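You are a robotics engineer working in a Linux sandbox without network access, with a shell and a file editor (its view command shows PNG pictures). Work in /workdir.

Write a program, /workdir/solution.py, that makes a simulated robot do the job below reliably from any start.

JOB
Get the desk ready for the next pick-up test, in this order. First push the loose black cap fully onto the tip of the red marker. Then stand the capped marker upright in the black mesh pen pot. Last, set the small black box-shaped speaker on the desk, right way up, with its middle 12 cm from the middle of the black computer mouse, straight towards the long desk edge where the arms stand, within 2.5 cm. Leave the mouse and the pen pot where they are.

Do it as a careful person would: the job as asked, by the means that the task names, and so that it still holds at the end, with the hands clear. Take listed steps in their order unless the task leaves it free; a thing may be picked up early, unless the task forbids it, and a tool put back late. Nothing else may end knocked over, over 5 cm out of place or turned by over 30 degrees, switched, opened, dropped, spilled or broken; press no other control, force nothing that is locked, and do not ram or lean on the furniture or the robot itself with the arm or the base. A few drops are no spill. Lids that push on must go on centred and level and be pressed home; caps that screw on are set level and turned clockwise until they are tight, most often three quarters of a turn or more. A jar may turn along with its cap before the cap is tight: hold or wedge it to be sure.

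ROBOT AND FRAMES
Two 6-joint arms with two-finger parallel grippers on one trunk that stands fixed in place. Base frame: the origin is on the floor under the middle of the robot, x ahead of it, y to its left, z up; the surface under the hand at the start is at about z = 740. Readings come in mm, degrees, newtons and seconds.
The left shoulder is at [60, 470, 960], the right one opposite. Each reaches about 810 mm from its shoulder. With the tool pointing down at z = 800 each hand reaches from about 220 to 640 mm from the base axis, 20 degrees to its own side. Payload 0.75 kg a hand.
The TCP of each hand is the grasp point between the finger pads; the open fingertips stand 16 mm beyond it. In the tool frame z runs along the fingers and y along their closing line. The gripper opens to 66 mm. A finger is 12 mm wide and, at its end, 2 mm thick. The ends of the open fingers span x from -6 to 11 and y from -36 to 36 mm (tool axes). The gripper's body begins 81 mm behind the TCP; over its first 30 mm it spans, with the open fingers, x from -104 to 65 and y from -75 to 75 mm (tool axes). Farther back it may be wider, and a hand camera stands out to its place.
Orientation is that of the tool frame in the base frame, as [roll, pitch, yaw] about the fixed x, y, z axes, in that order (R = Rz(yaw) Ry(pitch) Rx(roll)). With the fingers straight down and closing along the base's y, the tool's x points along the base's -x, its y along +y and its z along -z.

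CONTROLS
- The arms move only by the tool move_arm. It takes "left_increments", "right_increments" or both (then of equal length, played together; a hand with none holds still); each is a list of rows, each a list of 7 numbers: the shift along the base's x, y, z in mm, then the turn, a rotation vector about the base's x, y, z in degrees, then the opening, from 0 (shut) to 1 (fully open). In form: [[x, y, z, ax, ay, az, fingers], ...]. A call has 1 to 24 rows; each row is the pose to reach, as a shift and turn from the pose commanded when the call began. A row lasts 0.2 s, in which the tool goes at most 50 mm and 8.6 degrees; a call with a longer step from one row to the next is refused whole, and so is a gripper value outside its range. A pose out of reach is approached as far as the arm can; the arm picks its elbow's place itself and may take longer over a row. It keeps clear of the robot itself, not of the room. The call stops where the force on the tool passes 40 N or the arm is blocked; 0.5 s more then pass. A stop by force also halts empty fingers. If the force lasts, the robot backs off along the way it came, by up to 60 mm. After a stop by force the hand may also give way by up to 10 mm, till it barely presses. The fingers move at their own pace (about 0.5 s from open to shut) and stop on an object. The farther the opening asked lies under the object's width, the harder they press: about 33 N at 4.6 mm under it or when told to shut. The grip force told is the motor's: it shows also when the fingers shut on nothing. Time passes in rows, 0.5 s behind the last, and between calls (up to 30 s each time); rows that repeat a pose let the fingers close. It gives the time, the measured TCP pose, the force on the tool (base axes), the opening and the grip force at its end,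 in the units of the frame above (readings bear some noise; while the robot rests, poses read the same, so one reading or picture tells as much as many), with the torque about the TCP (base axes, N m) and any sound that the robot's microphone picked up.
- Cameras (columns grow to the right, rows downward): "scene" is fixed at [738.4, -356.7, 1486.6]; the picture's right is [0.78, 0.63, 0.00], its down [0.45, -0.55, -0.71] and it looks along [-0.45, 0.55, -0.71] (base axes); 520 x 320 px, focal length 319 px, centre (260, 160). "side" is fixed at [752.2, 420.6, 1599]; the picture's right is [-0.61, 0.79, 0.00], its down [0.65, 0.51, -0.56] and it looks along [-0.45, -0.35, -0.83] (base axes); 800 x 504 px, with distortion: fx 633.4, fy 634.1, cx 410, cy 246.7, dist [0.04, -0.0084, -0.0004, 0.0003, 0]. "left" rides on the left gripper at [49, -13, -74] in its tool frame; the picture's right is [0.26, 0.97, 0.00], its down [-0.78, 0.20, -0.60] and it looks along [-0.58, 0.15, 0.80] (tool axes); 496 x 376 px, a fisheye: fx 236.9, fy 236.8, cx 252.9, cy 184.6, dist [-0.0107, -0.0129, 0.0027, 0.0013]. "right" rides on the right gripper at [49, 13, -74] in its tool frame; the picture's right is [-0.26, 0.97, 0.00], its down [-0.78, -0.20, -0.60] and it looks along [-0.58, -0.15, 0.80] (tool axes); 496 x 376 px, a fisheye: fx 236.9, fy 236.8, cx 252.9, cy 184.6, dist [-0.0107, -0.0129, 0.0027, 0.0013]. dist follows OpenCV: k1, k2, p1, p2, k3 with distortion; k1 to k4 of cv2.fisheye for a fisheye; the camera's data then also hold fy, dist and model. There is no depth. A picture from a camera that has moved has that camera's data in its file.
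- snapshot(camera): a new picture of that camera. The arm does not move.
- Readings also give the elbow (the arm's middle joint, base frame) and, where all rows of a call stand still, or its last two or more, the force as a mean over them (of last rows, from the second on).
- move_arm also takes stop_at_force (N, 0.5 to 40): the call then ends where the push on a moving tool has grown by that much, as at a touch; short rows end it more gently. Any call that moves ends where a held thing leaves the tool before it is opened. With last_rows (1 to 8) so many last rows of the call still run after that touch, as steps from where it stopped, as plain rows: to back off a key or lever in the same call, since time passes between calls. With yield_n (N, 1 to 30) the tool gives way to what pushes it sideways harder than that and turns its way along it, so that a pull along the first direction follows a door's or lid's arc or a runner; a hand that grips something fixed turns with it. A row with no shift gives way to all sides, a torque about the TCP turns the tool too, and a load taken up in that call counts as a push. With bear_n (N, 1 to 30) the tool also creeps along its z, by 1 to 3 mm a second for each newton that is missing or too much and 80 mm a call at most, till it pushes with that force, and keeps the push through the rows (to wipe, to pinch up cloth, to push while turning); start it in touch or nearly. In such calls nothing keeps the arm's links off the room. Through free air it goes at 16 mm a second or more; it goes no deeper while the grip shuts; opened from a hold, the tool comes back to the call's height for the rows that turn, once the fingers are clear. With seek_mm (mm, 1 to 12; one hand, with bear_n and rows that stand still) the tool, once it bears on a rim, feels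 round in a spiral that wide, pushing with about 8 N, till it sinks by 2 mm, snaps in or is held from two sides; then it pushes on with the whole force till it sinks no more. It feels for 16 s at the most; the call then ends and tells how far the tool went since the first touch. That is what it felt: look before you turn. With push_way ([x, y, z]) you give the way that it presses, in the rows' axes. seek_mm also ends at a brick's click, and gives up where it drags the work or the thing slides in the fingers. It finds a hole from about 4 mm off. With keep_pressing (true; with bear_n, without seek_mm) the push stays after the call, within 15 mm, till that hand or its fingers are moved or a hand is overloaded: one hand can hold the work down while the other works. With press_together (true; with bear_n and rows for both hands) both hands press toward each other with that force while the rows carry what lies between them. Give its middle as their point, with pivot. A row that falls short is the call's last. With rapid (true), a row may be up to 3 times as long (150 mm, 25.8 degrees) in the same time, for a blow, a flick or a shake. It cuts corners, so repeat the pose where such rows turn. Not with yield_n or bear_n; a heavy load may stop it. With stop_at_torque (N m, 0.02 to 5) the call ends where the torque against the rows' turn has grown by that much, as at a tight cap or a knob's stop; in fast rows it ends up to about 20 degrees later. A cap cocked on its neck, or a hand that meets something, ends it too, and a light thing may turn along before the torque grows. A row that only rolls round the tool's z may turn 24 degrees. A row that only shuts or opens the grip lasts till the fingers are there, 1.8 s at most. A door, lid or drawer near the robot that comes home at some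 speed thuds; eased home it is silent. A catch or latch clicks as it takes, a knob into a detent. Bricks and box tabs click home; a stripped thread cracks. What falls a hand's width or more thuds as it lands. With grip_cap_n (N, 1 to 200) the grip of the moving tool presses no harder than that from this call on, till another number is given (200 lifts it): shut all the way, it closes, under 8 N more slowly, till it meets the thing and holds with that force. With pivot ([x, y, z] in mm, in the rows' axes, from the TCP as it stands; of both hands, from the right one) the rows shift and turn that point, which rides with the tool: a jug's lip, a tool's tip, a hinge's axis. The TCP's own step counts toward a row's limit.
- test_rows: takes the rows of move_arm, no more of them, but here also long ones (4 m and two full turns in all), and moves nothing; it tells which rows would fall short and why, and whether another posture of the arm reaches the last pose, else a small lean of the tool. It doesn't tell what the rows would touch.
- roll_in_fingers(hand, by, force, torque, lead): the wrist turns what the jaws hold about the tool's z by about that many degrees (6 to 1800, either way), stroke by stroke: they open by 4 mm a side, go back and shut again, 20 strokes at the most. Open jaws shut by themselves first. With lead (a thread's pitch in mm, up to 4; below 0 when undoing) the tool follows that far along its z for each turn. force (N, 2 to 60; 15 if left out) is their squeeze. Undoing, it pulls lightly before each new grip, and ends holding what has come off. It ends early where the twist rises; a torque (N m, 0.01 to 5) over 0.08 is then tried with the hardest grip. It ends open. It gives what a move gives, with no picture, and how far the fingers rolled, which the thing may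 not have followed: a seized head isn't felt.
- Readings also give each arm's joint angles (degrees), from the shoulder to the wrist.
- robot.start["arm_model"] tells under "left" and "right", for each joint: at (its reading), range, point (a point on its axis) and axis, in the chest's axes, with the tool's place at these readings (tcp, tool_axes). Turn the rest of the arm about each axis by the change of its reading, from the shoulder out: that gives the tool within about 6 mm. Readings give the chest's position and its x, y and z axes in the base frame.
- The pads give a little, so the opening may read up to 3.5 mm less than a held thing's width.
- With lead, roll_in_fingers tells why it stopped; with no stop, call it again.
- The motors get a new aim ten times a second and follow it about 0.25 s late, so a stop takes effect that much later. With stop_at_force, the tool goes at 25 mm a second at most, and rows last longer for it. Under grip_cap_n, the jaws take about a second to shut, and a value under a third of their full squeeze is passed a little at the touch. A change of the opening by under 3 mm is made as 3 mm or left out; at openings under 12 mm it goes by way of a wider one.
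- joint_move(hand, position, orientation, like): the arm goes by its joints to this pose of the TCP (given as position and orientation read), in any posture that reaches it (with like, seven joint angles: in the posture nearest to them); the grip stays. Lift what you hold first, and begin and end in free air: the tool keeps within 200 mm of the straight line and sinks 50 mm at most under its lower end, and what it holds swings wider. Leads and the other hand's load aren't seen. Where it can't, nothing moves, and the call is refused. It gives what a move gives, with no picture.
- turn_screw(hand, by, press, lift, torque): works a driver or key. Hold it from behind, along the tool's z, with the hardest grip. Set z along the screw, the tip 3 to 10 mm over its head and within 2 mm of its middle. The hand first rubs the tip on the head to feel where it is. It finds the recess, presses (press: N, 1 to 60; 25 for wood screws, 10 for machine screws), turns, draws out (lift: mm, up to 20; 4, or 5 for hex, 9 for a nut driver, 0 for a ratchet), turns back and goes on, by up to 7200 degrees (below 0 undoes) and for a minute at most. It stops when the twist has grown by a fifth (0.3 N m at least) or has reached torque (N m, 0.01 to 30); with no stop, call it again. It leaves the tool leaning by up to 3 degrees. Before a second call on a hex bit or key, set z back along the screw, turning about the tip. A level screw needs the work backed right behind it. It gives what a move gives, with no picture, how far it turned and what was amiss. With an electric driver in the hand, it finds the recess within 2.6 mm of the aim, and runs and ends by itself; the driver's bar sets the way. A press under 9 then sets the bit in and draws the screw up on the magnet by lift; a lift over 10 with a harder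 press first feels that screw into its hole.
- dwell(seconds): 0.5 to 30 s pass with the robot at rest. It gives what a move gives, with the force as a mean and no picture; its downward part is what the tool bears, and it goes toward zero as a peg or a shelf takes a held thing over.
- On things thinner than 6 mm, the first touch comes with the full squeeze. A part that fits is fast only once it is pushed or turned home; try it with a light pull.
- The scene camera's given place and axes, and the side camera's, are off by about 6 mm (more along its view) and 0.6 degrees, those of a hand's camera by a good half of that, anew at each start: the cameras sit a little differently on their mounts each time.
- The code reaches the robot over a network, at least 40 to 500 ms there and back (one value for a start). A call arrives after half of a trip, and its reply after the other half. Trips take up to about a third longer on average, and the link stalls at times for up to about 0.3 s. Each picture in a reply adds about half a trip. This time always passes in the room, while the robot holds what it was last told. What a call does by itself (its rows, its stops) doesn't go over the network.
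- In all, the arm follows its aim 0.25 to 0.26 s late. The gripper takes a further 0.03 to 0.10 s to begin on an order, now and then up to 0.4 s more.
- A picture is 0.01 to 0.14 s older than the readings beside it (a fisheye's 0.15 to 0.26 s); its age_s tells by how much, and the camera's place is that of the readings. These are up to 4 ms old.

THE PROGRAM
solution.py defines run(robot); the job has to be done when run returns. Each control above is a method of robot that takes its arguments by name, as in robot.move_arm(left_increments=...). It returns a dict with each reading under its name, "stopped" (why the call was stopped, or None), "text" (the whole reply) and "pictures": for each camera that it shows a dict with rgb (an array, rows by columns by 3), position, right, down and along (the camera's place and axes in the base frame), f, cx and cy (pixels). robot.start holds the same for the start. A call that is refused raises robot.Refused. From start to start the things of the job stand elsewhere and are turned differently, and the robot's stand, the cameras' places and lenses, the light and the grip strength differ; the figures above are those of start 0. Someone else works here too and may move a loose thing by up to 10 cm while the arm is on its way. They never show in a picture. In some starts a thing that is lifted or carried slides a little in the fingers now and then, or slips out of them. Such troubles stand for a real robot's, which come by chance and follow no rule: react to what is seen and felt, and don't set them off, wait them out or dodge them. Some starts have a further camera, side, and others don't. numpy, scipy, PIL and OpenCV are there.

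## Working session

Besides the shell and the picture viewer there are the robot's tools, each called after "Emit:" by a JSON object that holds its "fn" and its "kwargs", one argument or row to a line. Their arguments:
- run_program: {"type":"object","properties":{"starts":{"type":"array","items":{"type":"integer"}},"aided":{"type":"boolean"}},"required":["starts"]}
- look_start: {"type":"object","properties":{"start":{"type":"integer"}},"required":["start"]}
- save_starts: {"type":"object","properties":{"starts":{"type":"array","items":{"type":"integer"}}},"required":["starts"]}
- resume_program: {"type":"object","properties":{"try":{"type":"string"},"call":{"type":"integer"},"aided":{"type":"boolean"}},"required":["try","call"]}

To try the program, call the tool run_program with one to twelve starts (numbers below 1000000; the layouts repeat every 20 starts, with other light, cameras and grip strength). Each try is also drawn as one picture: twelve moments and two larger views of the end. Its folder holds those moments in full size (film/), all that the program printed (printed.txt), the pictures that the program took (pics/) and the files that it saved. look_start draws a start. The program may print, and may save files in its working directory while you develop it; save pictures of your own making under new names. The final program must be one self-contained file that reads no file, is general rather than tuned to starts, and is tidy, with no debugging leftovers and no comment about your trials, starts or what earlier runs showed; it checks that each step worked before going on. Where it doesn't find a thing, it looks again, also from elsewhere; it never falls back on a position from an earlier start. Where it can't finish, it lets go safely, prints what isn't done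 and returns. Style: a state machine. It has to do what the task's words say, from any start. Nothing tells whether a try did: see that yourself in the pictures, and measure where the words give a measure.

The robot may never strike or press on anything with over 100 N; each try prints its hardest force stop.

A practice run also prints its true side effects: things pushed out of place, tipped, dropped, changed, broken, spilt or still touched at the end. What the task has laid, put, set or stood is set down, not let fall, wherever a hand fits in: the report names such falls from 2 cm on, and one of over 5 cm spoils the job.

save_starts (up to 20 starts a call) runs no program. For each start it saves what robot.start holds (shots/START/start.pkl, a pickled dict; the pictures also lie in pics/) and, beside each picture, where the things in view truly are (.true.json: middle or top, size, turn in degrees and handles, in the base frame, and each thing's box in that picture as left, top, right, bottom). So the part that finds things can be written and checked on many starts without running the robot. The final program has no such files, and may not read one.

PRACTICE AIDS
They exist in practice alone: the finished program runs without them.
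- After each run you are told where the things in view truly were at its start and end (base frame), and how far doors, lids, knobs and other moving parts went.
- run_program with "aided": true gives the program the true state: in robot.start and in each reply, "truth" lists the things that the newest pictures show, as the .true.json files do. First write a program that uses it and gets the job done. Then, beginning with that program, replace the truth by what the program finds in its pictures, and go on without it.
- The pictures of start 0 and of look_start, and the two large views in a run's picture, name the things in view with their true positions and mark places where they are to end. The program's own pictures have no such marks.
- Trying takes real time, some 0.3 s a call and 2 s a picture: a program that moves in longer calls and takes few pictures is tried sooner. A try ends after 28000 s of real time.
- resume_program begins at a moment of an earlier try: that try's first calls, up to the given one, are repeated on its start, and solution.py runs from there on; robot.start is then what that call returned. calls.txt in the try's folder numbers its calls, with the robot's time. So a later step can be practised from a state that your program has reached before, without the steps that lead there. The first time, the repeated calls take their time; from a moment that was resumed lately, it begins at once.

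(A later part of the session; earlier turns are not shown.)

```bash
cd /workdir && cp -r src src_041 && cat src/a_head.py src/d_arm.py
```

```text
"""Cap the red marker, stand it in the pen pot and set the speaker down before the mouse.

Lengths are in mm, angles in degrees and forces in N, in the base frame unless said otherwise.
"""
from collections import Counter
from copy import copy
from dataclasses import dataclass, field, replace

import cv2
import numpy as np
from scipy.ndimage import map_coordinates
from scipy.optimize import least_squares
from scipy.spatial.transform import Rotation

DESK = 740.0
WORK_AREA = np.array([[200.0, -400.0], [800.0, 460.0]])
X, Y, Z = np.eye(3)


# ---------------------------------------------------------------- geometry

def norm(v):
    return np.linalg.norm(v, axis=-1)


def unit(v):
    v = np.asarray(v, float)
    return v / (norm(v)[..., None] + 1e-12)


def dot(a, b):
    return (a * b).sum(-1)


def turn(vector):
    """Rotation matrices of rotation vectors."""
    vector = np.asarray(vector, float)
    matrices = Rotation.from_rotvec(vector.reshape(-1, 3), degrees=True).as_matrix()
    return matrices.reshape(vector.shape + (3,))


def about(axis, angle):
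    return turn(np.asarray(angle, float)[..., None] * axis)


def turn_vector(matrix):
    return Rotation.from_matrix(matrix).as_rotvec(degrees=True)


def apply(matrix, vector):
    return (matrix @ np.asarray(vector, float)[..., None])[..., 0]


def inverse(matrix):
    return np.swapaxes(matrix, -1, -2)


def frame(x, y):
    """Axes with the given x and with y as near to the given one as it can be."""
    x, y = np.broadcast_arrays(unit(x), y)
    y = unit(y - x * dot(x, y)[..., None])
    return np.stack([x, y, np.cross(x, y)], -1)


def grid(*ranges):
    return np.stack(np.meshgrid(*ranges, indexing='ij'), -1).reshape(-1, len(ranges)).astype(float)


def wrap(angle, period=360):
    return (angle + period / 2) % period - period / 2


# ---------------------------------------------------------------- arms

FULL_OPENING = 66.0
PLATFORM_EDGE, PLATFORM_TOP = 190.0, 860.0
PAD = np.array([2.5, 0, 0])     # middle line of the finger pads, in the tool's axes
FINGERTIP = 16.4
HAND_CAMERA = np.array([49.0, 0, -74])
FIRST_GAP = 30.0                # between the tip and the cap where the hands meet


def finger_spheres():
    """Spheres (x, y, z, radius) that fill one finger; y counts from its pad."""
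    spheres = []
    for z in (14, 9, 3, -4, -12, -21, -31, -42, -54, -66):
        low, high = -2.3 - 0.3 * (17 - z), 7.4 + 0.2 * (17 - z)
        thickness = min(1.5 + (0.42 if z > -25 else 0.66) * (17 - z), 44)
        radius = np.clip(thickness / 2, 2.5, 12)
        for x in np.linspace(low + radius, high - radius, 3 if z > 0 else 2):
            spheres += [(x, y, z, radius) for y in {radius, max(radius, thickness - radius)}]
    return np.array(spheres)


FINGER_SPHERES = finger_spheres()
HAND_SPHERES = np.array(
    [(x, y, -95, 22) for x in (-5, 15) for y in (-56, -28, 0, 28, 56)]
    + [(-80, 0, -108, 30), (-42, 0, -120, 20), (52, -14, -82, 19), (52, 14, -82, 19), (45, 0, -108, 22),
       (0, 0, -135, 36), (0, 0, -170, 38), (0, 0, -205, 40)], float)


class Trouble(Exception):
    """A step did not go as planned; the desk has to be looked at again."""


@dataclass(eq=False)
class Held:
    """A thing in the fingers: the axes and origin of its outline, in the tool's axes."""
    shape: Shape
    axes: np.ndarray
    origin: np.ndarray
    DOUBT = np.array([4, 0.6, 2.5, 5, 0.8])    # of the values that `moved` takes

    def moved(self, values):
        """Axes and origin after a shift (3 values) and a turn (2) between the pads, which close along y."""
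        ways = self.axes.T if abs(self.axes[1, 1]) > 0.5 else self.axes.T[[1, 0, 2]]
        twist, pads = turn(values[..., 3:5] @ ways[1:]), PAD + 10 * Z
        return twist @ self.axes, pads + apply(twist, self.origin - pads) + values[..., :3] @ ways

    def tool_pose(self, axes, origin):
        """Where the tool is when the thing has a pose."""
        axes = axes @ self.axes.T
        return origin - axes @ self.origin, axes

    def fit_for_capping(self):
        """Whether the marker or the cap still points out of the fingers, and is held at a good place."""
        behind = (self.origin - PAD - 12 * Z) @ self.axes[:, 0]
        least, most = (CAP_DEPTH + 6, 75) if self.shape is MARKER else (18, CAP_LENGTH - 3)
        return least < behind < most and self.axes[2, 0] > 0.2

    def spheres(self):
        if self.shape.name == 'speaker':
            centres, radius = grid([-0.5, 0.5], [-0.5, 0.5], [0, 1]) * np.subtract(self.shape.size, 20) + 10 * Z, 12
        else:
            front = CAP_LENGTH - CAP_DEPTH if self.shape is CAPPED else 0
            back = CAP_LENGTH if self.shape.name == 'cap' else MARKER_LENGTH
            centres, radius = grid(np.linspace(front - 5, 5 - back, int(back / 8)), [0], [0]), 7
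        return np.insert(centres @ self.axes.T + self.origin, 3, radius, axis=1)


class Arm:
    """One arm: its kinematics, its latest readings and what it was last told."""
    SLACK = np.array([0.15, 1.0, 0.42, 0.15, 0.18, 0.1])    # what friction holds back of each joint's command
    STIFFNESS = np.array([175, 180, 380, 68, 110, 30])      # N m per radian
    LIGHT = [0, 3, 4, 5]    # the joints of least friction
    ELBOW_OFFSET = 11.3
    STRETCHED = 64      # elbow reading under which the arm is nearly straight

    def __init__(self, name, start):
        model = start['arm_model'][name]
        points = np.array(model['point'])
        self.name, self.side = name, 1 if name == 'left' else -1
        self.shoulder = points[1] + start['chest position'][2] * Z
        self.upper, self.fore = norm(points[3] - points[1]), norm(points[5] - points[3])
        self.hand = norm(np.array(model['tcp']) - points[5])
        self.grip, self.held = 1.0, None
        self.skew = np.zeros(3)     # from the hand's axes as read to the true ones
        self.read(start)
        self.restart()
        axes, eye = camera_pose(start['pictures'][name])
        self.camera = self.axes.T @ axes, (eye - self.position) @ self.axes     # in the tool's axes

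    def read(self, reply):
        self.position = np.array(reply[self.name + '_position'], float)
        self.axes = Rotation.from_euler('xyz', reply[self.name + '_orientation'], degrees=True).as_matrix()
        self.opening, self.force = reply[self.name + '_opening'], reply[self.name + '_wrist_force']
        self.joints = self.solve(self.position, self.axes)

    def restart(self):
        """Take the measured pose as the commanded one."""
        self.command, self.sag, self.slack = self.joints, np.zeros(6), np.zeros(6)

    def links(self, joints):
        """Elbow, wrist, TCP and tool axes."""
        q = np.moveaxis(joints, -1, 0)
        swing = about(Z, q[0])
        forearm = swing @ about(Y, q[1] + q[2])
        axes = forearm @ about(Z, q[3]) @ about(Y, q[4]) @ about(Z, q[5])
        elbow = self.shoulder + self.upper * (swing @ about(Y, q[1] + self.ELBOW_OFFSET))[..., 2]
        wrist = elbow + self.fore * forearm[..., 2]
        return elbow, wrist, wrist + self.hand * axes[..., 2], axes

    def solve(self, position, axes):
        """Joint angles for tool poses; out of reach, the elbow comes out straight."""
        x, y, z = np.moveaxis(position - self.hand * axes[..., 2] - self.shoulder, -1, 0)
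        bend = np.arccos(np.clip((x * x + y * y + z * z - self.upper ** 2 - self.fore ** 2)
                                 / (2 * self.upper * self.fore), -1, 1))
        lean = np.arctan2(np.hypot(x, y), z) - np.arctan2(self.fore * np.sin(bend),
                                                          self.upper + self.fore * np.cos(bend))
        swing, lean, bend = np.degrees([np.arctan2(y, x), lean, bend])
        m = inverse(about(Z, swing) @ about(Y, lean + bend)) @ axes
        wrist = np.degrees([np.arctan2(m[..., 1, 2], m[..., 0, 2]), np.arccos(np.clip(m[..., 2, 2], -1, 1)),
                            np.arctan2(m[..., 2, 1], -m[..., 2, 0])])
        return np.stack([swing, lean - self.ELBOW_OFFSET, bend + self.ELBOW_OFFSET, *wrist], -1)

    @staticmethod
    def strain(joints):
        """How awkward postures are: under 1 is easy, infinite is not to be taken."""
        q = np.moveaxis(joints, -1, 0)
        cost = ((np.maximum(70 - q[2], 0) / 15) ** 2 + (np.maximum(q[2] - 130, 0) / 12) ** 2
                + (q[3] / 120) ** 4 + ((q[4] - 70) / 45) ** 4 + (q[5] / 155) ** 6)
        allowed = ((q[1] > -90) & (q[1] < 68) & (q[2] > 30) & (q[2] < 160) & (abs(q[3]) < 160)
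                   & (q[4] > 14) & (q[4] < 121) & (abs(q[5]) < 166))
        return np.where(allowed, cost, np.inf)

    def eased(self, path):
        """The path, stepped wherever the shoulder and elbow of a stretched arm would turn against each other.

        Their friction would then read as a force that stops the arm; the one that raises the hand goes first.
        """
        points, nudge = [], np.array([0, 0.05, 0.05, 0, 0, 0])
        for start, end in zip([self.joints, *path], path):
            change = end - start
            if change[1] * change[2] >= 0 or min(start[2], end[2]) > self.STRETCHED:
                points.append(end)
                continue
            stairs = np.linspace(start, end, int(abs(change[2]) / 4) + 2)
            for a, b in zip(stairs, stairs[1:]):
                top = np.where(nudge, np.minimum(a, b), (a + b) / 2)
                points += [a - nudge, top - 2 * nudge, top - nudge, b]
        return points

    def jacobian(self, point):
        """Shift of a point that rides with the tool (mm), and turn (degrees), per degree of each joint."""
        _, _, positions, axes = self.links(self.joints + 0.01 * np.vstack([np.zeros(6), np.eye(6)]))
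        points = positions + apply(axes, (point - positions[0]) @ axes[0])
        return np.hstack([points[1:] - points[0], turn_vector(axes[1:] @ axes[0].T)]).T / 0.01

    def solve_lightly(self, position, axes, lever):
        """Joint angles that take a point of the tool where it is in a near pose, by the light joints alone."""
        weights, joints = np.repeat([1, 0.25], 3), self.joints.copy()
        slopes = self.jacobian(self.position + self.axes @ lever)[:, self.LIGHT] * weights[:, None]
        for _ in range(3):
            _, _, now, now_axes = self.links(joints)
            error = np.append(position - now + (axes - now_axes) @ lever, turn_vector(axes @ now_axes.T))
            joints[self.LIGHT] += np.linalg.lstsq(slopes, error * weights, rcond=0.003)[0]
        return joints

    def lean_for(self, force, point):
        """How far the joints must be told beyond where they are, to push with a force at a point."""
        torques = np.degrees(self.jacobian(point)[:3]).T @ force / 1000
        return np.degrees(torques / self.STIFFNESS)

    def spheres(self, joints=None, opening=None, loaded=True):
        """Centres and radii of spheres that fill the fingers, the hand, the arm and what it holds."""
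        elbow, wrist, position, axes = self.links(self.joints if joints is None else joints)
        finger = FINGER_SPHERES + [0, (self.opening if opening is None else opening) / 2, 0, 0]
        load = [self.held.spheres()] if self.held and loaded else []
        local = np.vstack([finger, finger * [1, -1, 1, 1], *load, HAND_SPHERES])
        steps = np.linspace(0, 1, 7)[1:, None]
        centres = [local[:, :3] @ inverse(axes) + position[..., None, :],
                   wrist[..., None, :] + steps * (elbow - wrist)[..., None, :],
                   elbow[..., None, :] + steps * (self.shoulder - elbow)[..., None, :]]
        return np.concatenate(centres, -2), np.append(local[:, 3], np.full(12, 42))

    def as_read(self, axes):
        """The axes to be read when the hand truly has the given ones."""
        return turn(-self.skew) @ axes

    def lookout(self, ahead, aside):
        """A pose from which the hand's camera looks down on a point of the desk, `aside` to its own side."""
        target = np.array([ahead, self.side * aside, self.shoulder[2]])
        outward = unit(target - self.shoulder)
        return target - 200 * outward + (DESK + 260 - target[2]) * Z, frame(-outward, np.cross(Z, outward))

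    def carried(self, axes, origin):
        """A pose in the tool's axes, in the base frame as read."""
        return self.axes @ axes, self.position + apply(self.axes, origin)


def gap_between(first, second):
    """The least gap between two sets of spheres; of the many small ones, every third is taken."""
    (a, a_radii), (b, b_radii) = [(centres[..., keep, :], radii[keep]) for centres, radii in (first, second)
                                  for keep in [(radii > 15) | (np.arange(len(radii)) % 3 == 0)]]
    return (norm(a[..., :, None, :] - b[..., None, :, :]) - a_radii[:, None] - b_radii).min((-1, -2))


def gap_to_room(spheres, things):
    """The least gap from spheres to the things and the robot's platform, and from the large ones to the desk."""
    centres, radii = spheres
    platform = np.maximum(centres[..., 0] - PLATFORM_EDGE, centres[..., 2] - PLATFORM_TOP)
    gaps = [platform[..., :-6] - radii[:-6], (centres[..., 2] - DESK - radii)[..., radii > 15]]
    gaps += [thing.distance(centres) - radii for thing in things]
    return np.min([gap.min(-1) for gap in gaps], axis=0)


def crowding(gap):
    """What a gap to the surroundings costs."""
    return np.where(gap > 3, (np.maximum(24 - gap, 0) / 8) ** 2, np.inf)


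class Body:
    """Moves the arms, making up for their joints' friction and sag."""

    def __init__(self, robot):
        self.robot = robot
        self.arms = [Arm(name, robot.start) for name in ('left', 'right')]
        self.heard, self.moves = '', 0

    def other(self, arm):
        return self.arms[arm is self.arms[0]]

    def send(self, rows, ends=None):
        """One call, with the joint commands it ends at; raises Trouble where it is stopped or a held thing is gone."""
        arguments = {arm.name + '_increments': np.asarray(table, float).tolist() for arm, table in rows.items()}
        reply = self.robot.move_arm(**arguments)
        self.moves += 1
        self.heard += str(reply.get('heard') or '')
        trouble = reply['stopped']
        for arm in self.arms:
            arm.read(reply)
            arm.command = (ends or {}).get(arm, arm.command)
            if arm in rows and reply['stopped']:
                arm.restart()
            if arm.held and arm.opening < 0.45 * arm.held.shape.size[1]:
                trouble = f'the {arm.held.shape.name} has slipped out of the {arm.name} hand'
                arm.held = None
        if trouble:
            raise Trouble(trouble)

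    def command(self, targets):
        """Send joint commands, one list for each arm and all equally long, in rows short enough."""
        tables = {arm: np.vstack([arm.command, joints]) for arm, joints in targets.items()}
        cuts = 1
        for arm, table in tables.items():
            _, _, positions, axes = arm.links(table)
            cuts = np.maximum(cuts, np.ceil(np.maximum(norm(np.diff(positions, axis=0)) / 44,
                                                       norm(turn_vector(axes[1:] @ inverse(axes[:-1]))) / 7.8)))
        tables = {arm: np.vstack([np.linspace(a, b, int(cut) + 1)[1:] for a, b, cut in zip(table, table[1:], cuts)])
                  for arm, table in tables.items()}
        for first in range(0, int(cuts.sum()), 24):
            rows, ends = {}, {}
            for arm, table in tables.items():
                _, _, positions, axes = arm.links(np.vstack([arm.command, table[first:first + 24]]))
                rows[arm] = np.insert(np.hstack([positions[1:] - positions[0], turn_vector(axes[1:] @ axes[0].T)]),
                                      6, arm.grip, axis=1)
                ends[arm] = table[first:first + 24][-1]
            self.send(rows, ends)

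    def follow(self, arm, path, free=True):
        """Take the joints along a path; in free air, learn from where they end how the arm sags."""
        start, slacks = arm.joints, [arm.slack]
        path = np.vstack([*arm.eased(path), path[-1]])
        for step in np.diff(np.vstack([start, path]), axis=0):
            slacks.append(np.where(abs(step) > 0.02, np.sign(step) * arm.SLACK, slacks[-1]))
        self.command({arm: path + arm.sag + slacks[1:]})
        lag = arm.command - arm.joints
        arm.slack = np.where(abs(arm.joints - start) > 0.12, slacks[-1], np.clip(lag - arm.sag, -arm.SLACK, arm.SLACK))
        if free:
            arm.sag = lag - arm.slack

    def glide(self, arm, position, axes, step=25, free=True):
        """Move the tool in a straight line."""
        twist = turn_vector(axes @ arm.axes.T)
        count = int(max(norm(position - arm.position) / step, norm(twist) / 6)) + 1
        parts = np.linspace(0, 1, count + 1)[1:, None]
        path = arm.solve(arm.position + parts * (position - arm.position), turn(parts * twist) @ arm.axes)
        if abs(np.diff(np.vstack([arm.joints, path]), axis=0)).max() > 60:
            raise Trouble(f'the {arm.name} wrist cannot follow a straight move')
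        self.follow(arm, path, free)

    def settle(self, arm, position, axes, within, lever=np.zeros(3)):
        """Correct what is left, at a point of the tool, with the joints of least friction if they will do."""
        weights = np.array([1, 1, 1, 0.8, 0.8, 0.8])
        for _ in range(4):
            point = arm.position + arm.axes @ lever
            error = np.append(position + axes @ lever - point, turn_vector(axes @ arm.axes.T))
            if norm(error[:3]) < within and norm(error[3:]) < max(within, 1):
                return
            slopes = arm.jacobian(point)
            for used in ([0, 3, 4, 5], [0, 2, 3, 4, 5], [0, 1, 2, 3, 4, 5]):
                step = np.zeros(6)
                step[used] = np.linalg.lstsq(slopes[:, used] * weights[:, None], error * weights, rcond=None)[0]
                rest = error - slopes @ step
                if norm(rest[:3]) < 0.6 * within and norm(rest[3:]) < 0.7:
                    break
            if norm(error[:3]) > 30 or abs(step).max() > 15:
                raise Trouble(f'the {arm.name} hand does not get to its place')
            self.follow(arm, [arm.joints + step])

    def reach(self, arm, position, axes, within=1.3, step=25, lever=np.zeros(3)):
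        self.glide(arm, position, axes, step)
        self.settle(arm, position, axes, within, lever)

    def travel(self, arm, position, axes, things):
        """Go by the joints to a pose, lifting the hand on the way as far as the things need it."""
        goal = arm.solve(position, axes)
        other = self.other(arm).spheres()
        best = None
        for lift, fold in sorted(grid((0, 4, 8, 13, 20, 32, 45), (0, -12, 15, -25, 30)), key=norm):
            raised = np.array([0, -lift, fold, 0, 0, 0])
            corners = [arm.joints, arm.joints + raised, goal + raised, goal] if raised.any() else [arm.joints, goal]
            if fold and not all(45 < corner[2] < 150 for corner in corners[1:3]):
                continue
            path = np.vstack([np.linspace(a, b, int(np.max(abs(b - a) / [3, 3, 4, 6, 6, 7])) + 2)[1:]
                              for a, b in zip(corners, corners[1:])])
            spheres = arm.spheres(np.vstack([arm.joints, path]), max(arm.opening, arm.grip * FULL_OPENING))
            gaps = np.min([gap_to_room(spheres, things), gap_between(spheres, other),
                           (spheres[0][..., 2] - spheres[1] - DESK).min(-1)], axis=0)
            steps = np.arange(len(gaps))
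            needed = np.minimum(35, np.minimum(gaps[0] + 3 * steps, gaps[-1] + 3 * steps[::-1]) - 4)
            spare = (gaps - needed).min()
            if best is None or spare > best[0]:
                best = spare, path
            if spare >= 0:
                break
        if best[0] < -22:
            raise Trouble(f'there is no free way for the {arm.name} hand')
        self.follow(arm, best[1])

    def touch_down(self, arm, position, axes):
        """Lower the tool lightly past a pose till the desk bears it; gives the height at which it does."""
        for depth in np.arange(position[2] - arm.position[2] + 5, 19, 4):
            self.glide(arm, position - depth * Z, axes, step=6, free=False)
            short = arm.position[2] - (position[2] - depth)
            if short > np.clip(6 - depth / 2, 3, 6) and (arm.force[2] > 6.5 or short > 14 or depth > 5):
                return arm.position[2]
        raise Trouble(f'the {arm.name} hand has not met the desk')

    def rest(self):
        """Let the joints stop creeping, and read them anew."""
        self.send({arm: [[0, 0, 0, 0, 0, 0, arm.grip]] for arm in self.arms})

    def open(self, arm, opening):
        arm.grip, arm.held = min(opening / FULL_OPENING, 1.0), None
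        self.send({arm: [[0, 0, 0, 0, 0, 0, arm.grip]] * 2})

    def shut(self, arm):
        arm.grip = 0.0
        self.send({arm: np.zeros((6, 7))})
```

```bash
cd /workdir && cat src/e_eyes.py src/g_join.py
```

```text
# ---------------------------------------------------------------- looking

class Eyes:
    """Finds things with all cameras, and keeps a map of where the desk is bare."""
    CELL = 10
    CELLS = grid(np.arange(150, 900, CELL), np.arange(-700, 800, CELL), [DESK]).reshape(75, 150, 3)

    def __init__(self, body):
        self.body = body
        self.hands = {arm.name: arm for arm in body.arms}
        self.cameras = [name for name in ('scene', 'side', 'left', 'right') if name in body.robot.start['pictures']]
        self.errors = {name: np.zeros(6) for name in self.cameras if name not in self.hands}
        self.bare = np.zeros(self.CELLS.shape[:2], bool)
        self.free = np.zeros(self.bare.shape)
        self.views = {}

    def calibrate(self, arm, picture):
        """Find where the hand's camera truly sits, from its view of the open fingers."""
        sight = Sight(View(picture, *arm.carried(*arm.camera)), finger_outline,
                      lambda v: (np.broadcast_to(arm.axes, v.shape + (3,)), arm.position - v @ arm.axes.T))
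        doubt = np.zeros(3), 12 * np.eye(3)
        mount, _ = fit([sight], *doubt, search([sight], *doubt), (3, 2, 1, 1))
        if sight.score(mount) > 0.3:
            arm.camera = arm.camera[0], arm.camera[1] + mount

    def view(self, camera, picture=None, loaded=True, masked=None):
        """A camera's view, with the arms masked out, and what they hold too if `loaded`."""
        picture = picture or self.body.robot.snapshot(camera=camera)['pictures'][camera]
        own = self.hands.get(camera)
        if own:
            view = View(picture, *own.carried(*own.camera), own.position, own.skew, 3.0)
        else:
            axes, eye = camera_pose(picture)
            view = View(picture, axes, eye + self.errors[camera][:3], skew=self.errors[camera][3:])
        for arm in masked or self.body.arms:
            centres, radii = arm.spheres(loaded=loaded)
            view.hide(centres, radii + (0.5 if arm is own else 8))
        return view

    @staticmethod
    def sightings(view, shapes, area=WORK_AREA):
        """All places where the shapes fit one view, but for those on a thing found before."""
        taken = np.zeros_like(view.open)
        found = []
        for name in dict.fromkeys(shape.name for shape in shapes):
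            seen = []
            for thing in best_first(thing for shape in shapes if shape.name == name
                                    for thing in find(view, shape, area) if thing.score > shape.least):
                pixels = view.project(placed(view, thing.shape.outline, *view.unskew(*thing.pose(), thing.skew))[0])
                if view.read(taken, (pixels + pixels.mean(0)) / 2).mean() < 0.6 or thing.shape.colour == RED:
                    seen.append((thing, pixels))
            if seen:
                cv2.fillConvexPoly(taken, cv2.convexHull(seen[0][1].round().astype(np.int32)), 1)
            found += [thing for thing, _ in seen]
        return found

    def survey(self, shapes, pictures=None):
        """The things that the cameras agree on, by name, each with the sum of its sightings' scores."""
        views = self.views = {camera: self.view(camera, pictures and pictures[camera]) for camera in self.cameras}
        found = {camera: self.sightings(view, shapes) for camera, view in views.items()}
        groups = {}
        for camera, things in found.items():
            for thing in things:
                group = {other: next((t for t in found[other] if t.near(thing, 45 + 10 * views[other].doubt, 25)), None)
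                         for other in found}
                group = {other: t for other, t in {**group, camera: thing}.items() if t}
                score = sum(t.score - 0.6 * t.shape.least for t in group.values())
                if score > groups.get(thing.shape.name, (0.4 * thing.shape.least + 0.17,))[0]:
                    groups[thing.shape.name] = score, group
        things = self.adjust(views, groups) if groups else {}
        self.map_desk(views.values(), things)
        return {name: thing if thing.shape.front is None else self.facing(thing) for name, thing in things.items()}

    def facing(self, thing):
        """The speaker or a fallen cap, turned to face the way that its shiny cone or its red end is seen to."""
        shape, votes = thing.shape, 0
        patch = grid(*[np.linspace(-0.27, 0.27, 9)] * 3) * (1 - abs(shape.front))
        for view in self.views.values():
            seen = refine(view, thing, 8)
            axes, base = view.unskew(about(Z, seen.heading), seen.base, seen.skew)
            for way in (1, -1):
                points = base + ((patch + (way * shape.front + Z) / 2) * shape.size) @ axes.T
                pixels = view.project(points)
                if (seen.score > 0.5 and way * unit(view.eye - points[0]) @ axes @ shape.front > 0.3
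                        and view.read(view.open, pixels).min() > 0.9):
                    mark = (view.read(view.maps[RED], pixels).mean() / 0.15 if shape is FALLEN_CAP
                            else view.read(view.light, pixels).std() / 0.065)
                    votes += way * min(mark - 1, 1)
        if votes >= 0:
            return thing
        opposite = {SPEAKER: OVERTURNED, OVERTURNED: SPEAKER}.get(shape, shape)
        return replace(thing, shape=opposite, heading=thing.heading + 180)

    def adjust(self, views, groups):
        """Place the things, and correct the cameras, so that all lines of sight meet."""
        cameras = list(views)
        middles = np.array([[0, 0, min(next(iter(group.values())).shape.size[2] / 2, 30)]
                            for _, group in groups.values()])
        rays = [(row, cameras.index(camera), views[camera].unskew(np.eye(3), thing.base + middles[row], thing.skew)[1])
                for row, (_, group) in enumerate(groups.values()) for camera, thing in group.items()]
        doubts = np.array([[6.0] * 3 + [3.0] * 3 if camera in self.hands else [7.0] * 3 + [0.55] * 3
                           for camera in cameras])
        known = np.array([self.errors.get(camera, np.zeros(6)) for camera in cameras])

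        def split(values):
            return values[:doubts.size].reshape(-1, 6), np.insert(values[doubts.size:].reshape(-1, 2), 2, DESK, axis=1)

        def residuals(values):
            errors, bases = split(values)
            misses = []
            for row, index, seen in rays:
                view = views[cameras[index]]
                point = view.unskew(np.eye(3), bases[row] + middles[row] - errors[index, :3],
                                    view.skew + errors[index, 3:])[1]
                miss = np.cross(unit(seen - view.eye), point - view.eye) / 1.5
                misses.append(miss / (1 + dot(miss, miss) / 9) ** 0.35)
            return np.append((known + errors) / doubts, misses)

        first = [np.median([thing.xy for thing in group.values()], axis=0) for _, group in groups.values()]
        errors, bases = split(least_squares(residuals, np.append(0 * doubts, first), max_nfev=40).x)
        for camera, error in zip(cameras, errors):
            if camera in self.errors and len(groups) > 2:
                self.errors[camera] = self.errors[camera] + error
        things = {}
        for base, (name, (score, group)) in zip(bases, groups.items()):
            camera = max(group, key=lambda c: group[c].score + (c in self.errors))
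            heading = group[camera].heading + (views[camera].skew + errors[cameras.index(camera), 3:]
                                               - group[camera].skew)[2]
            things[name] = Thing(group[camera].shape, base, heading, score)
        return things

    def map_desk(self, views, things):
        """Note for each cell of the desk how far the nearest dark or unseen one is; small things do not count."""
        seen, light = np.zeros((2, *self.bare.shape), bool)
        for view in views:
            if not view.fisheye:
                pixels = view.project(view.unskew(np.eye(3), self.CELLS, view.skew)[1])
                seen |= view.read(view.open, pixels) > 0.9
                light |= view.read(view.open * (cv2.dilate(view.maps[BLACK], np.ones((3, 3))) < 0.45), pixels) > 0.9
        for name in {'marker', 'cap', 'speaker'} & set(things):
            light |= things[name].distance(self.CELLS) < things[name].shape.size[2] + 10
        self.bare = light | (self.bare & ~seen)
        self.free = self.CELL * cv2.distanceTransform(np.uint8(np.pad(self.bare, 1)), cv2.DIST_L2, 3)[1:-1, 1:-1]

    def room_at(self, points):
        """How far the desk is bare around points."""
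        return View.read(self.free, (points[..., 1::-1] - self.CELLS[0, 0, 1::-1]) / self.CELL)

    def red_in(self, pot):
        """Whether the last survey's pictures show red within the pot."""
        inside = pot.base + np.vstack([disc_z(0, POT_RADIUS), disc_z(POT_HEIGHT, POT_RADIUS)])
        areas = []
        for view in self.views.values():
            pixels = view.project(view.unskew(np.eye(3), inside, view.skew)[1])
            mask = cv2.fillConvexPoly(np.zeros_like(view.open), cv2.convexHull(pixels.round().astype(np.int32)), 1)
            areas.append((mask * view.maps[RED]).sum() * (norm(pot.base - view.eye) / view.focal[0]) ** 2)
        return max(areas) > 60

    def in_fingers(self, arm, held, guesses):
        """Score and values of a thing's fit between the fingers, for each guess of its drop and their doubt."""
        sight = Sight(self.view(arm.name, loaded=False), held.shape.outline, lambda v: arm.carried(*held.moved(v)))
        priors = [(np.array([0, 0, -drop, 0, 0]), np.diag(doubt ** 2)) for drop, doubt in guesses]
        fits = [fit([sight], *prior, search([sight], *prior), (2.5, 2, 1.5, 1))[0] for prior in priors]
        return [(sight.score(values), values) for values in fits]

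    def check_hold(self, arm):
        """See how a held thing sits in the fingers, where it may have slid."""
        firm, slid = self.in_fingers(arm, arm.held, [(0, Held.DOUBT), (0, Held.DOUBT * [2, 1.5, 3, 4, 2])])
        score, values = slid if slid[0] > firm[0] + 0.08 else firm
        if score > 0.25:
            arm.held = Held(arm.held.shape, *arm.held.moved(values))

    def left_behind(self, arm, held, rise):
        """Whether a thing has stayed on the desk, while the hand that let go of it has risen."""
        risen, stayed = self.in_fingers(arm, held, [(drop, np.array([4, 4, 1.2, 3, 3])) for drop in (0, rise)])
        return stayed[0] > risen[0]

    def close_look(self, arm, thing, within):
        """The thing as the hand's camera showed it in the last survey, from near by, or None."""
        seen = refine(self.views[arm.name], thing, within)
        if seen.score < (0.2 if seen.shape is POT else 0.5):
            return None
        arm.skew = seen.skew
        return seen


# ---------------------------------------------------------------- capping

class Join:
    """Guides the cap onto the marker, with each hand's camera watching both parts.

    It keeps 19 values with their covariance: how the marker and the cap sit in their fingers (5 each),
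    how far the cap's hand is from where it is read (3), and how each hand is skewed (3 each).
    """
    DOUBT = np.r_[Held.DOUBT, Held.DOUBT, [7] * 3, [2.5] * 6]
    DRIFT = np.r_[[0.5, 0.05, 0.3, 0.4, 0.1] * 2, [0.7] * 3, [0.3] * 6]

    def __init__(self, body, eyes, holder, capper):
        self.body, self.eyes, self.hands = body, eyes, (holder, capper)
        self.values, self.spread = np.zeros(19), np.diag(self.DOUBT ** 2)
        body.rest()
        dark = eyes.view(holder.name).maps[BLACK]       # before the cap comes: what might be taken for it
        self.light_behind = cv2.dilate(dark, np.ones((5, 5))) < 0.5

    def hand(self, k, values):
        """True axes and position of the marker's hand (0) or the cap's (1)."""
        arm = self.hands[k]
        return turn(values[..., 13 + 3 * k:16 + 3 * k]) @ arm.axes, arm.position + k * values[..., 10:13]

    def in_fingers(self, k, values):
        return self.hands[k].held.moved(values[..., 5 * k:5 * k + 5])

    def part(self, k, values):
        """True axes and origin of the marker (0) or the cap (1)."""
        (axes, position), (held_axes, origin) = self.hand(k, values), self.in_fingers(k, values)
        return axes @ held_axes, position + apply(axes, origin)

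    def seen_from(self, k, values, axes, origin):
        """Where a true pose appears to be from one of the hands."""
        hand_axes, position = self.hand(k, values)
        return self.hands[k].carried(inverse(hand_axes) @ axes, apply(inverse(hand_axes), origin - position))

    def offset(self):
        """Where the mouth is from the tip, in the marker's axes."""
        axes, tip = self.part(0, self.values)
        return (self.part(1, self.values)[1] - tip) @ axes

    def tilt(self):
        """The turn that would set the cap along the marker."""
        return np.degrees(np.cross(self.part(0, self.values)[0][:, 0], self.part(1, self.values)[0][:, 0]))

    def sights(self):
        """The marker and the cap from their own hands, then from the other's."""
        gap = self.offset()[0]

        def bare_marker(eye):
            shadow = 7 * max(eye[0] - gap, 0) / norm(eye[1:])
            return only(marker_outline(eye), lambda p: p[:, 0] < gap - shadow - 1.5)

        def bare_cap(eye):
            """Without the part of the mouth's rim that the marker's neck covers."""
            depth = 4 - gap if eye[0] > 0 else -1
            neck = np.interp(depth, [-1, 0, 20], [0, 2.5, 6])
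            return only(cap_outline(eye), lambda p: (p[:, 0] < -0.5) | (abs(p @ unit(np.cross(X, eye))) >= neck))

        views = []
        for k, arm in enumerate(self.hands):
            other = self.hands[1 - k]
            centres, radii = other.spheres(loaded=False)
            axes, position = self.hand(1 - k, self.values)
            centres = position + (centres - other.position) @ other.axes @ axes.T
            views.append(self.eyes.view(arm.name, masked=[arm], loaded=False))
            views[k].hide(self.seen_from(k, self.values, axes, centres)[1], radii + 2)
        for_cap = copy(views[0])
        for_cap.open = for_cap.open * self.light_behind
        return [Sight(view, (bare_marker, bare_cap)[part],
                      lambda v, k=k, part=part: self.seen_from(k, v, *self.part(part, v)))
                for view, k, part in ((views[0], 0, 0), (views[1], 1, 1), (views[1], 1, 0), (for_cap, 0, 1))]

    def look(self):
        """Update the values from a picture of each hand's camera; gives how well each sight fits."""
        self.body.rest()
        sights, reaches = self.sights(), (2.5, 2, 1.5, 1, 0.8)
        tracked = fit(sights, self.values, self.spread + np.diag(self.DRIFT ** 2), None, reaches)
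        prior = fresh = self.values, np.diag(self.DOUBT ** 2)
        for count in (2, 3, 4):
            first = search(sights[:count], fresh[0], fresh[1] + 0.05 * prior[1], 500)
            fresh = fit(sights[:count], *prior, first, reaches)
        scores = np.array([[sight.score(values, 1.2) for sight in sights] for values, _ in (tracked, fresh)])
        anew = scores[1].sum() > scores[0].sum() + 0.12
        self.values, self.spread = fresh if anew else tracked
        return scores[int(anew)]

    def aim(self, gap, shift=np.zeros(3)):
        """The pose, as read, in which the cap's hand holds the mouth on the marker's line at a gap."""
        capper, twist = self.hands[1], turn(self.tilt())
        axes, tip = self.part(0, self.values)
        hand_axes, position = self.hand(1, self.values)
        goal = tip + axes @ (gap * X + shift) - twist @ (self.part(1, self.values)[1] - position)
        return capper.position + goal - position, capper.axes @ hand_axes.T @ twist @ hand_axes

    def close_in(self, gap, miss, tilt):
        """Move the mouth to a gap, and correct it till the pictures show it that well in line."""
        for attempt in range(5):
            self.body.reach(self.hands[1], *self.aim(gap), within=max(0.5 * miss, 1.2), step=8,
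                            lever=self.in_fingers(1, self.values)[1])
            scores = self.look()
            if min(scores[:2]) < 0.22 or scores[2] < (0.1 if gap > 20 else 0.22) or (gap < 0 and scores[3] < 0.1):
                raise Trouble('the hand cameras do not show both the cap and the marker')
            error = self.offset() - gap * X
            if abs(error[0]) < 3.5 and norm(error[1:]) < miss + 0.4 * attempt and norm(self.tilt()) < tilt + attempt:
                return
        raise Trouble('the cap does not come into line with the marker')

    def squeeze(self, joints, force):
        """Tell both arms as far past these postures as makes them push the parts together with a force."""
        axes, tip = self.part(0, self.values)
        self.body.command({arm: np.linspace(arm.command, q + arm.sag + arm.lean_for(way * force * axes[:, 0], tip), 5)
                           [[1, 2, 3, 4, 4]] for arm, q, way in zip(self.hands, joints, (1, -1))})

    def stroke(self, gaps, shift=np.zeros(3)):
        """Move the cap along the marker's line, with shoulder and elbow at rest, which would stick and jerk."""
        capper, mouth = self.hands[1], self.in_fingers(1, self.values)[1]
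        capper.slack[1:3] *= 0.3
        self.body.follow(capper, [capper.solve_lightly(*self.aim(gap, shift), mouth) for gap in gaps], free=False)

    def slide_on(self, random):
        """Bring the cap over the tip, and dab lightly here and there till it passes the step on the marker's neck."""
        for stage in ((22, 6, 6), (11, 3, 4), (2, 1.8, 3)):
            self.close_in(*stage)
        for _ in range(5):
            self.close_in(-8, 1.8, 2.5)
            shift = np.zeros(3)
            for attempt in range(6):
                trial = np.append(0, random.normal(0, 0.4 if attempt else 0, 2))
                self.stroke((-7, -7, -7, -9, -11, -13, -15, -17, -19), shift + trial)
                if self.offset()[0] < -16.5:
                    self.stroke((-21, -24, -27), shift)
                    if self.offset()[0] < -21:
                        return
                if norm(self.tilt()) > 5 or norm(self.offset()[1:]) > 4:
                    break
                shift[1:] -= 0.3 * (self.offset() - trial)[1:]
            self.stroke((-12, -7, -7))
        raise Trouble('the cap catches on the marker')

    def press(self):
        """Push the cap home, harder and harder till it snaps on."""
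        holder, capper = self.hands
        joints = holder.joints, capper.solve(*self.aim(-CAP_DEPTH))
        self.body.heard = ''
        for force in (5, 12, 18, 23, 27, 31, 35):
            self.squeeze(joints, force)
            if 'snap' in self.body.heard or self.offset()[0] < -3 - CAP_DEPTH or norm(self.offset()[1:]) > 6:
                break
        joints = holder.joints, capper.joints
        self.squeeze(joints, 8)
        self.squeeze(joints, 0)
        self.spread = self.spread + np.diag((3 * self.DRIFT) ** 2)
        self.look()
        short = self.offset() + CAP_DEPTH * X
        if short[0] > (4 if 'snap' in self.body.heard else 0.5) or norm(short[1:]) > 4:
            raise Trouble('the cap has not gone home')

    def draw_apart(self):
        """Draw the cap straight off the tip."""
        if all(arm.held for arm in self.hands):
            self.body.glide(self.hands[1], self.hands[1].position + max(FIRST_GAP - self.offset()[0], 0)
                            * self.part(0, self.values)[0][:, 0], self.hands[1].axes, step=10)
```

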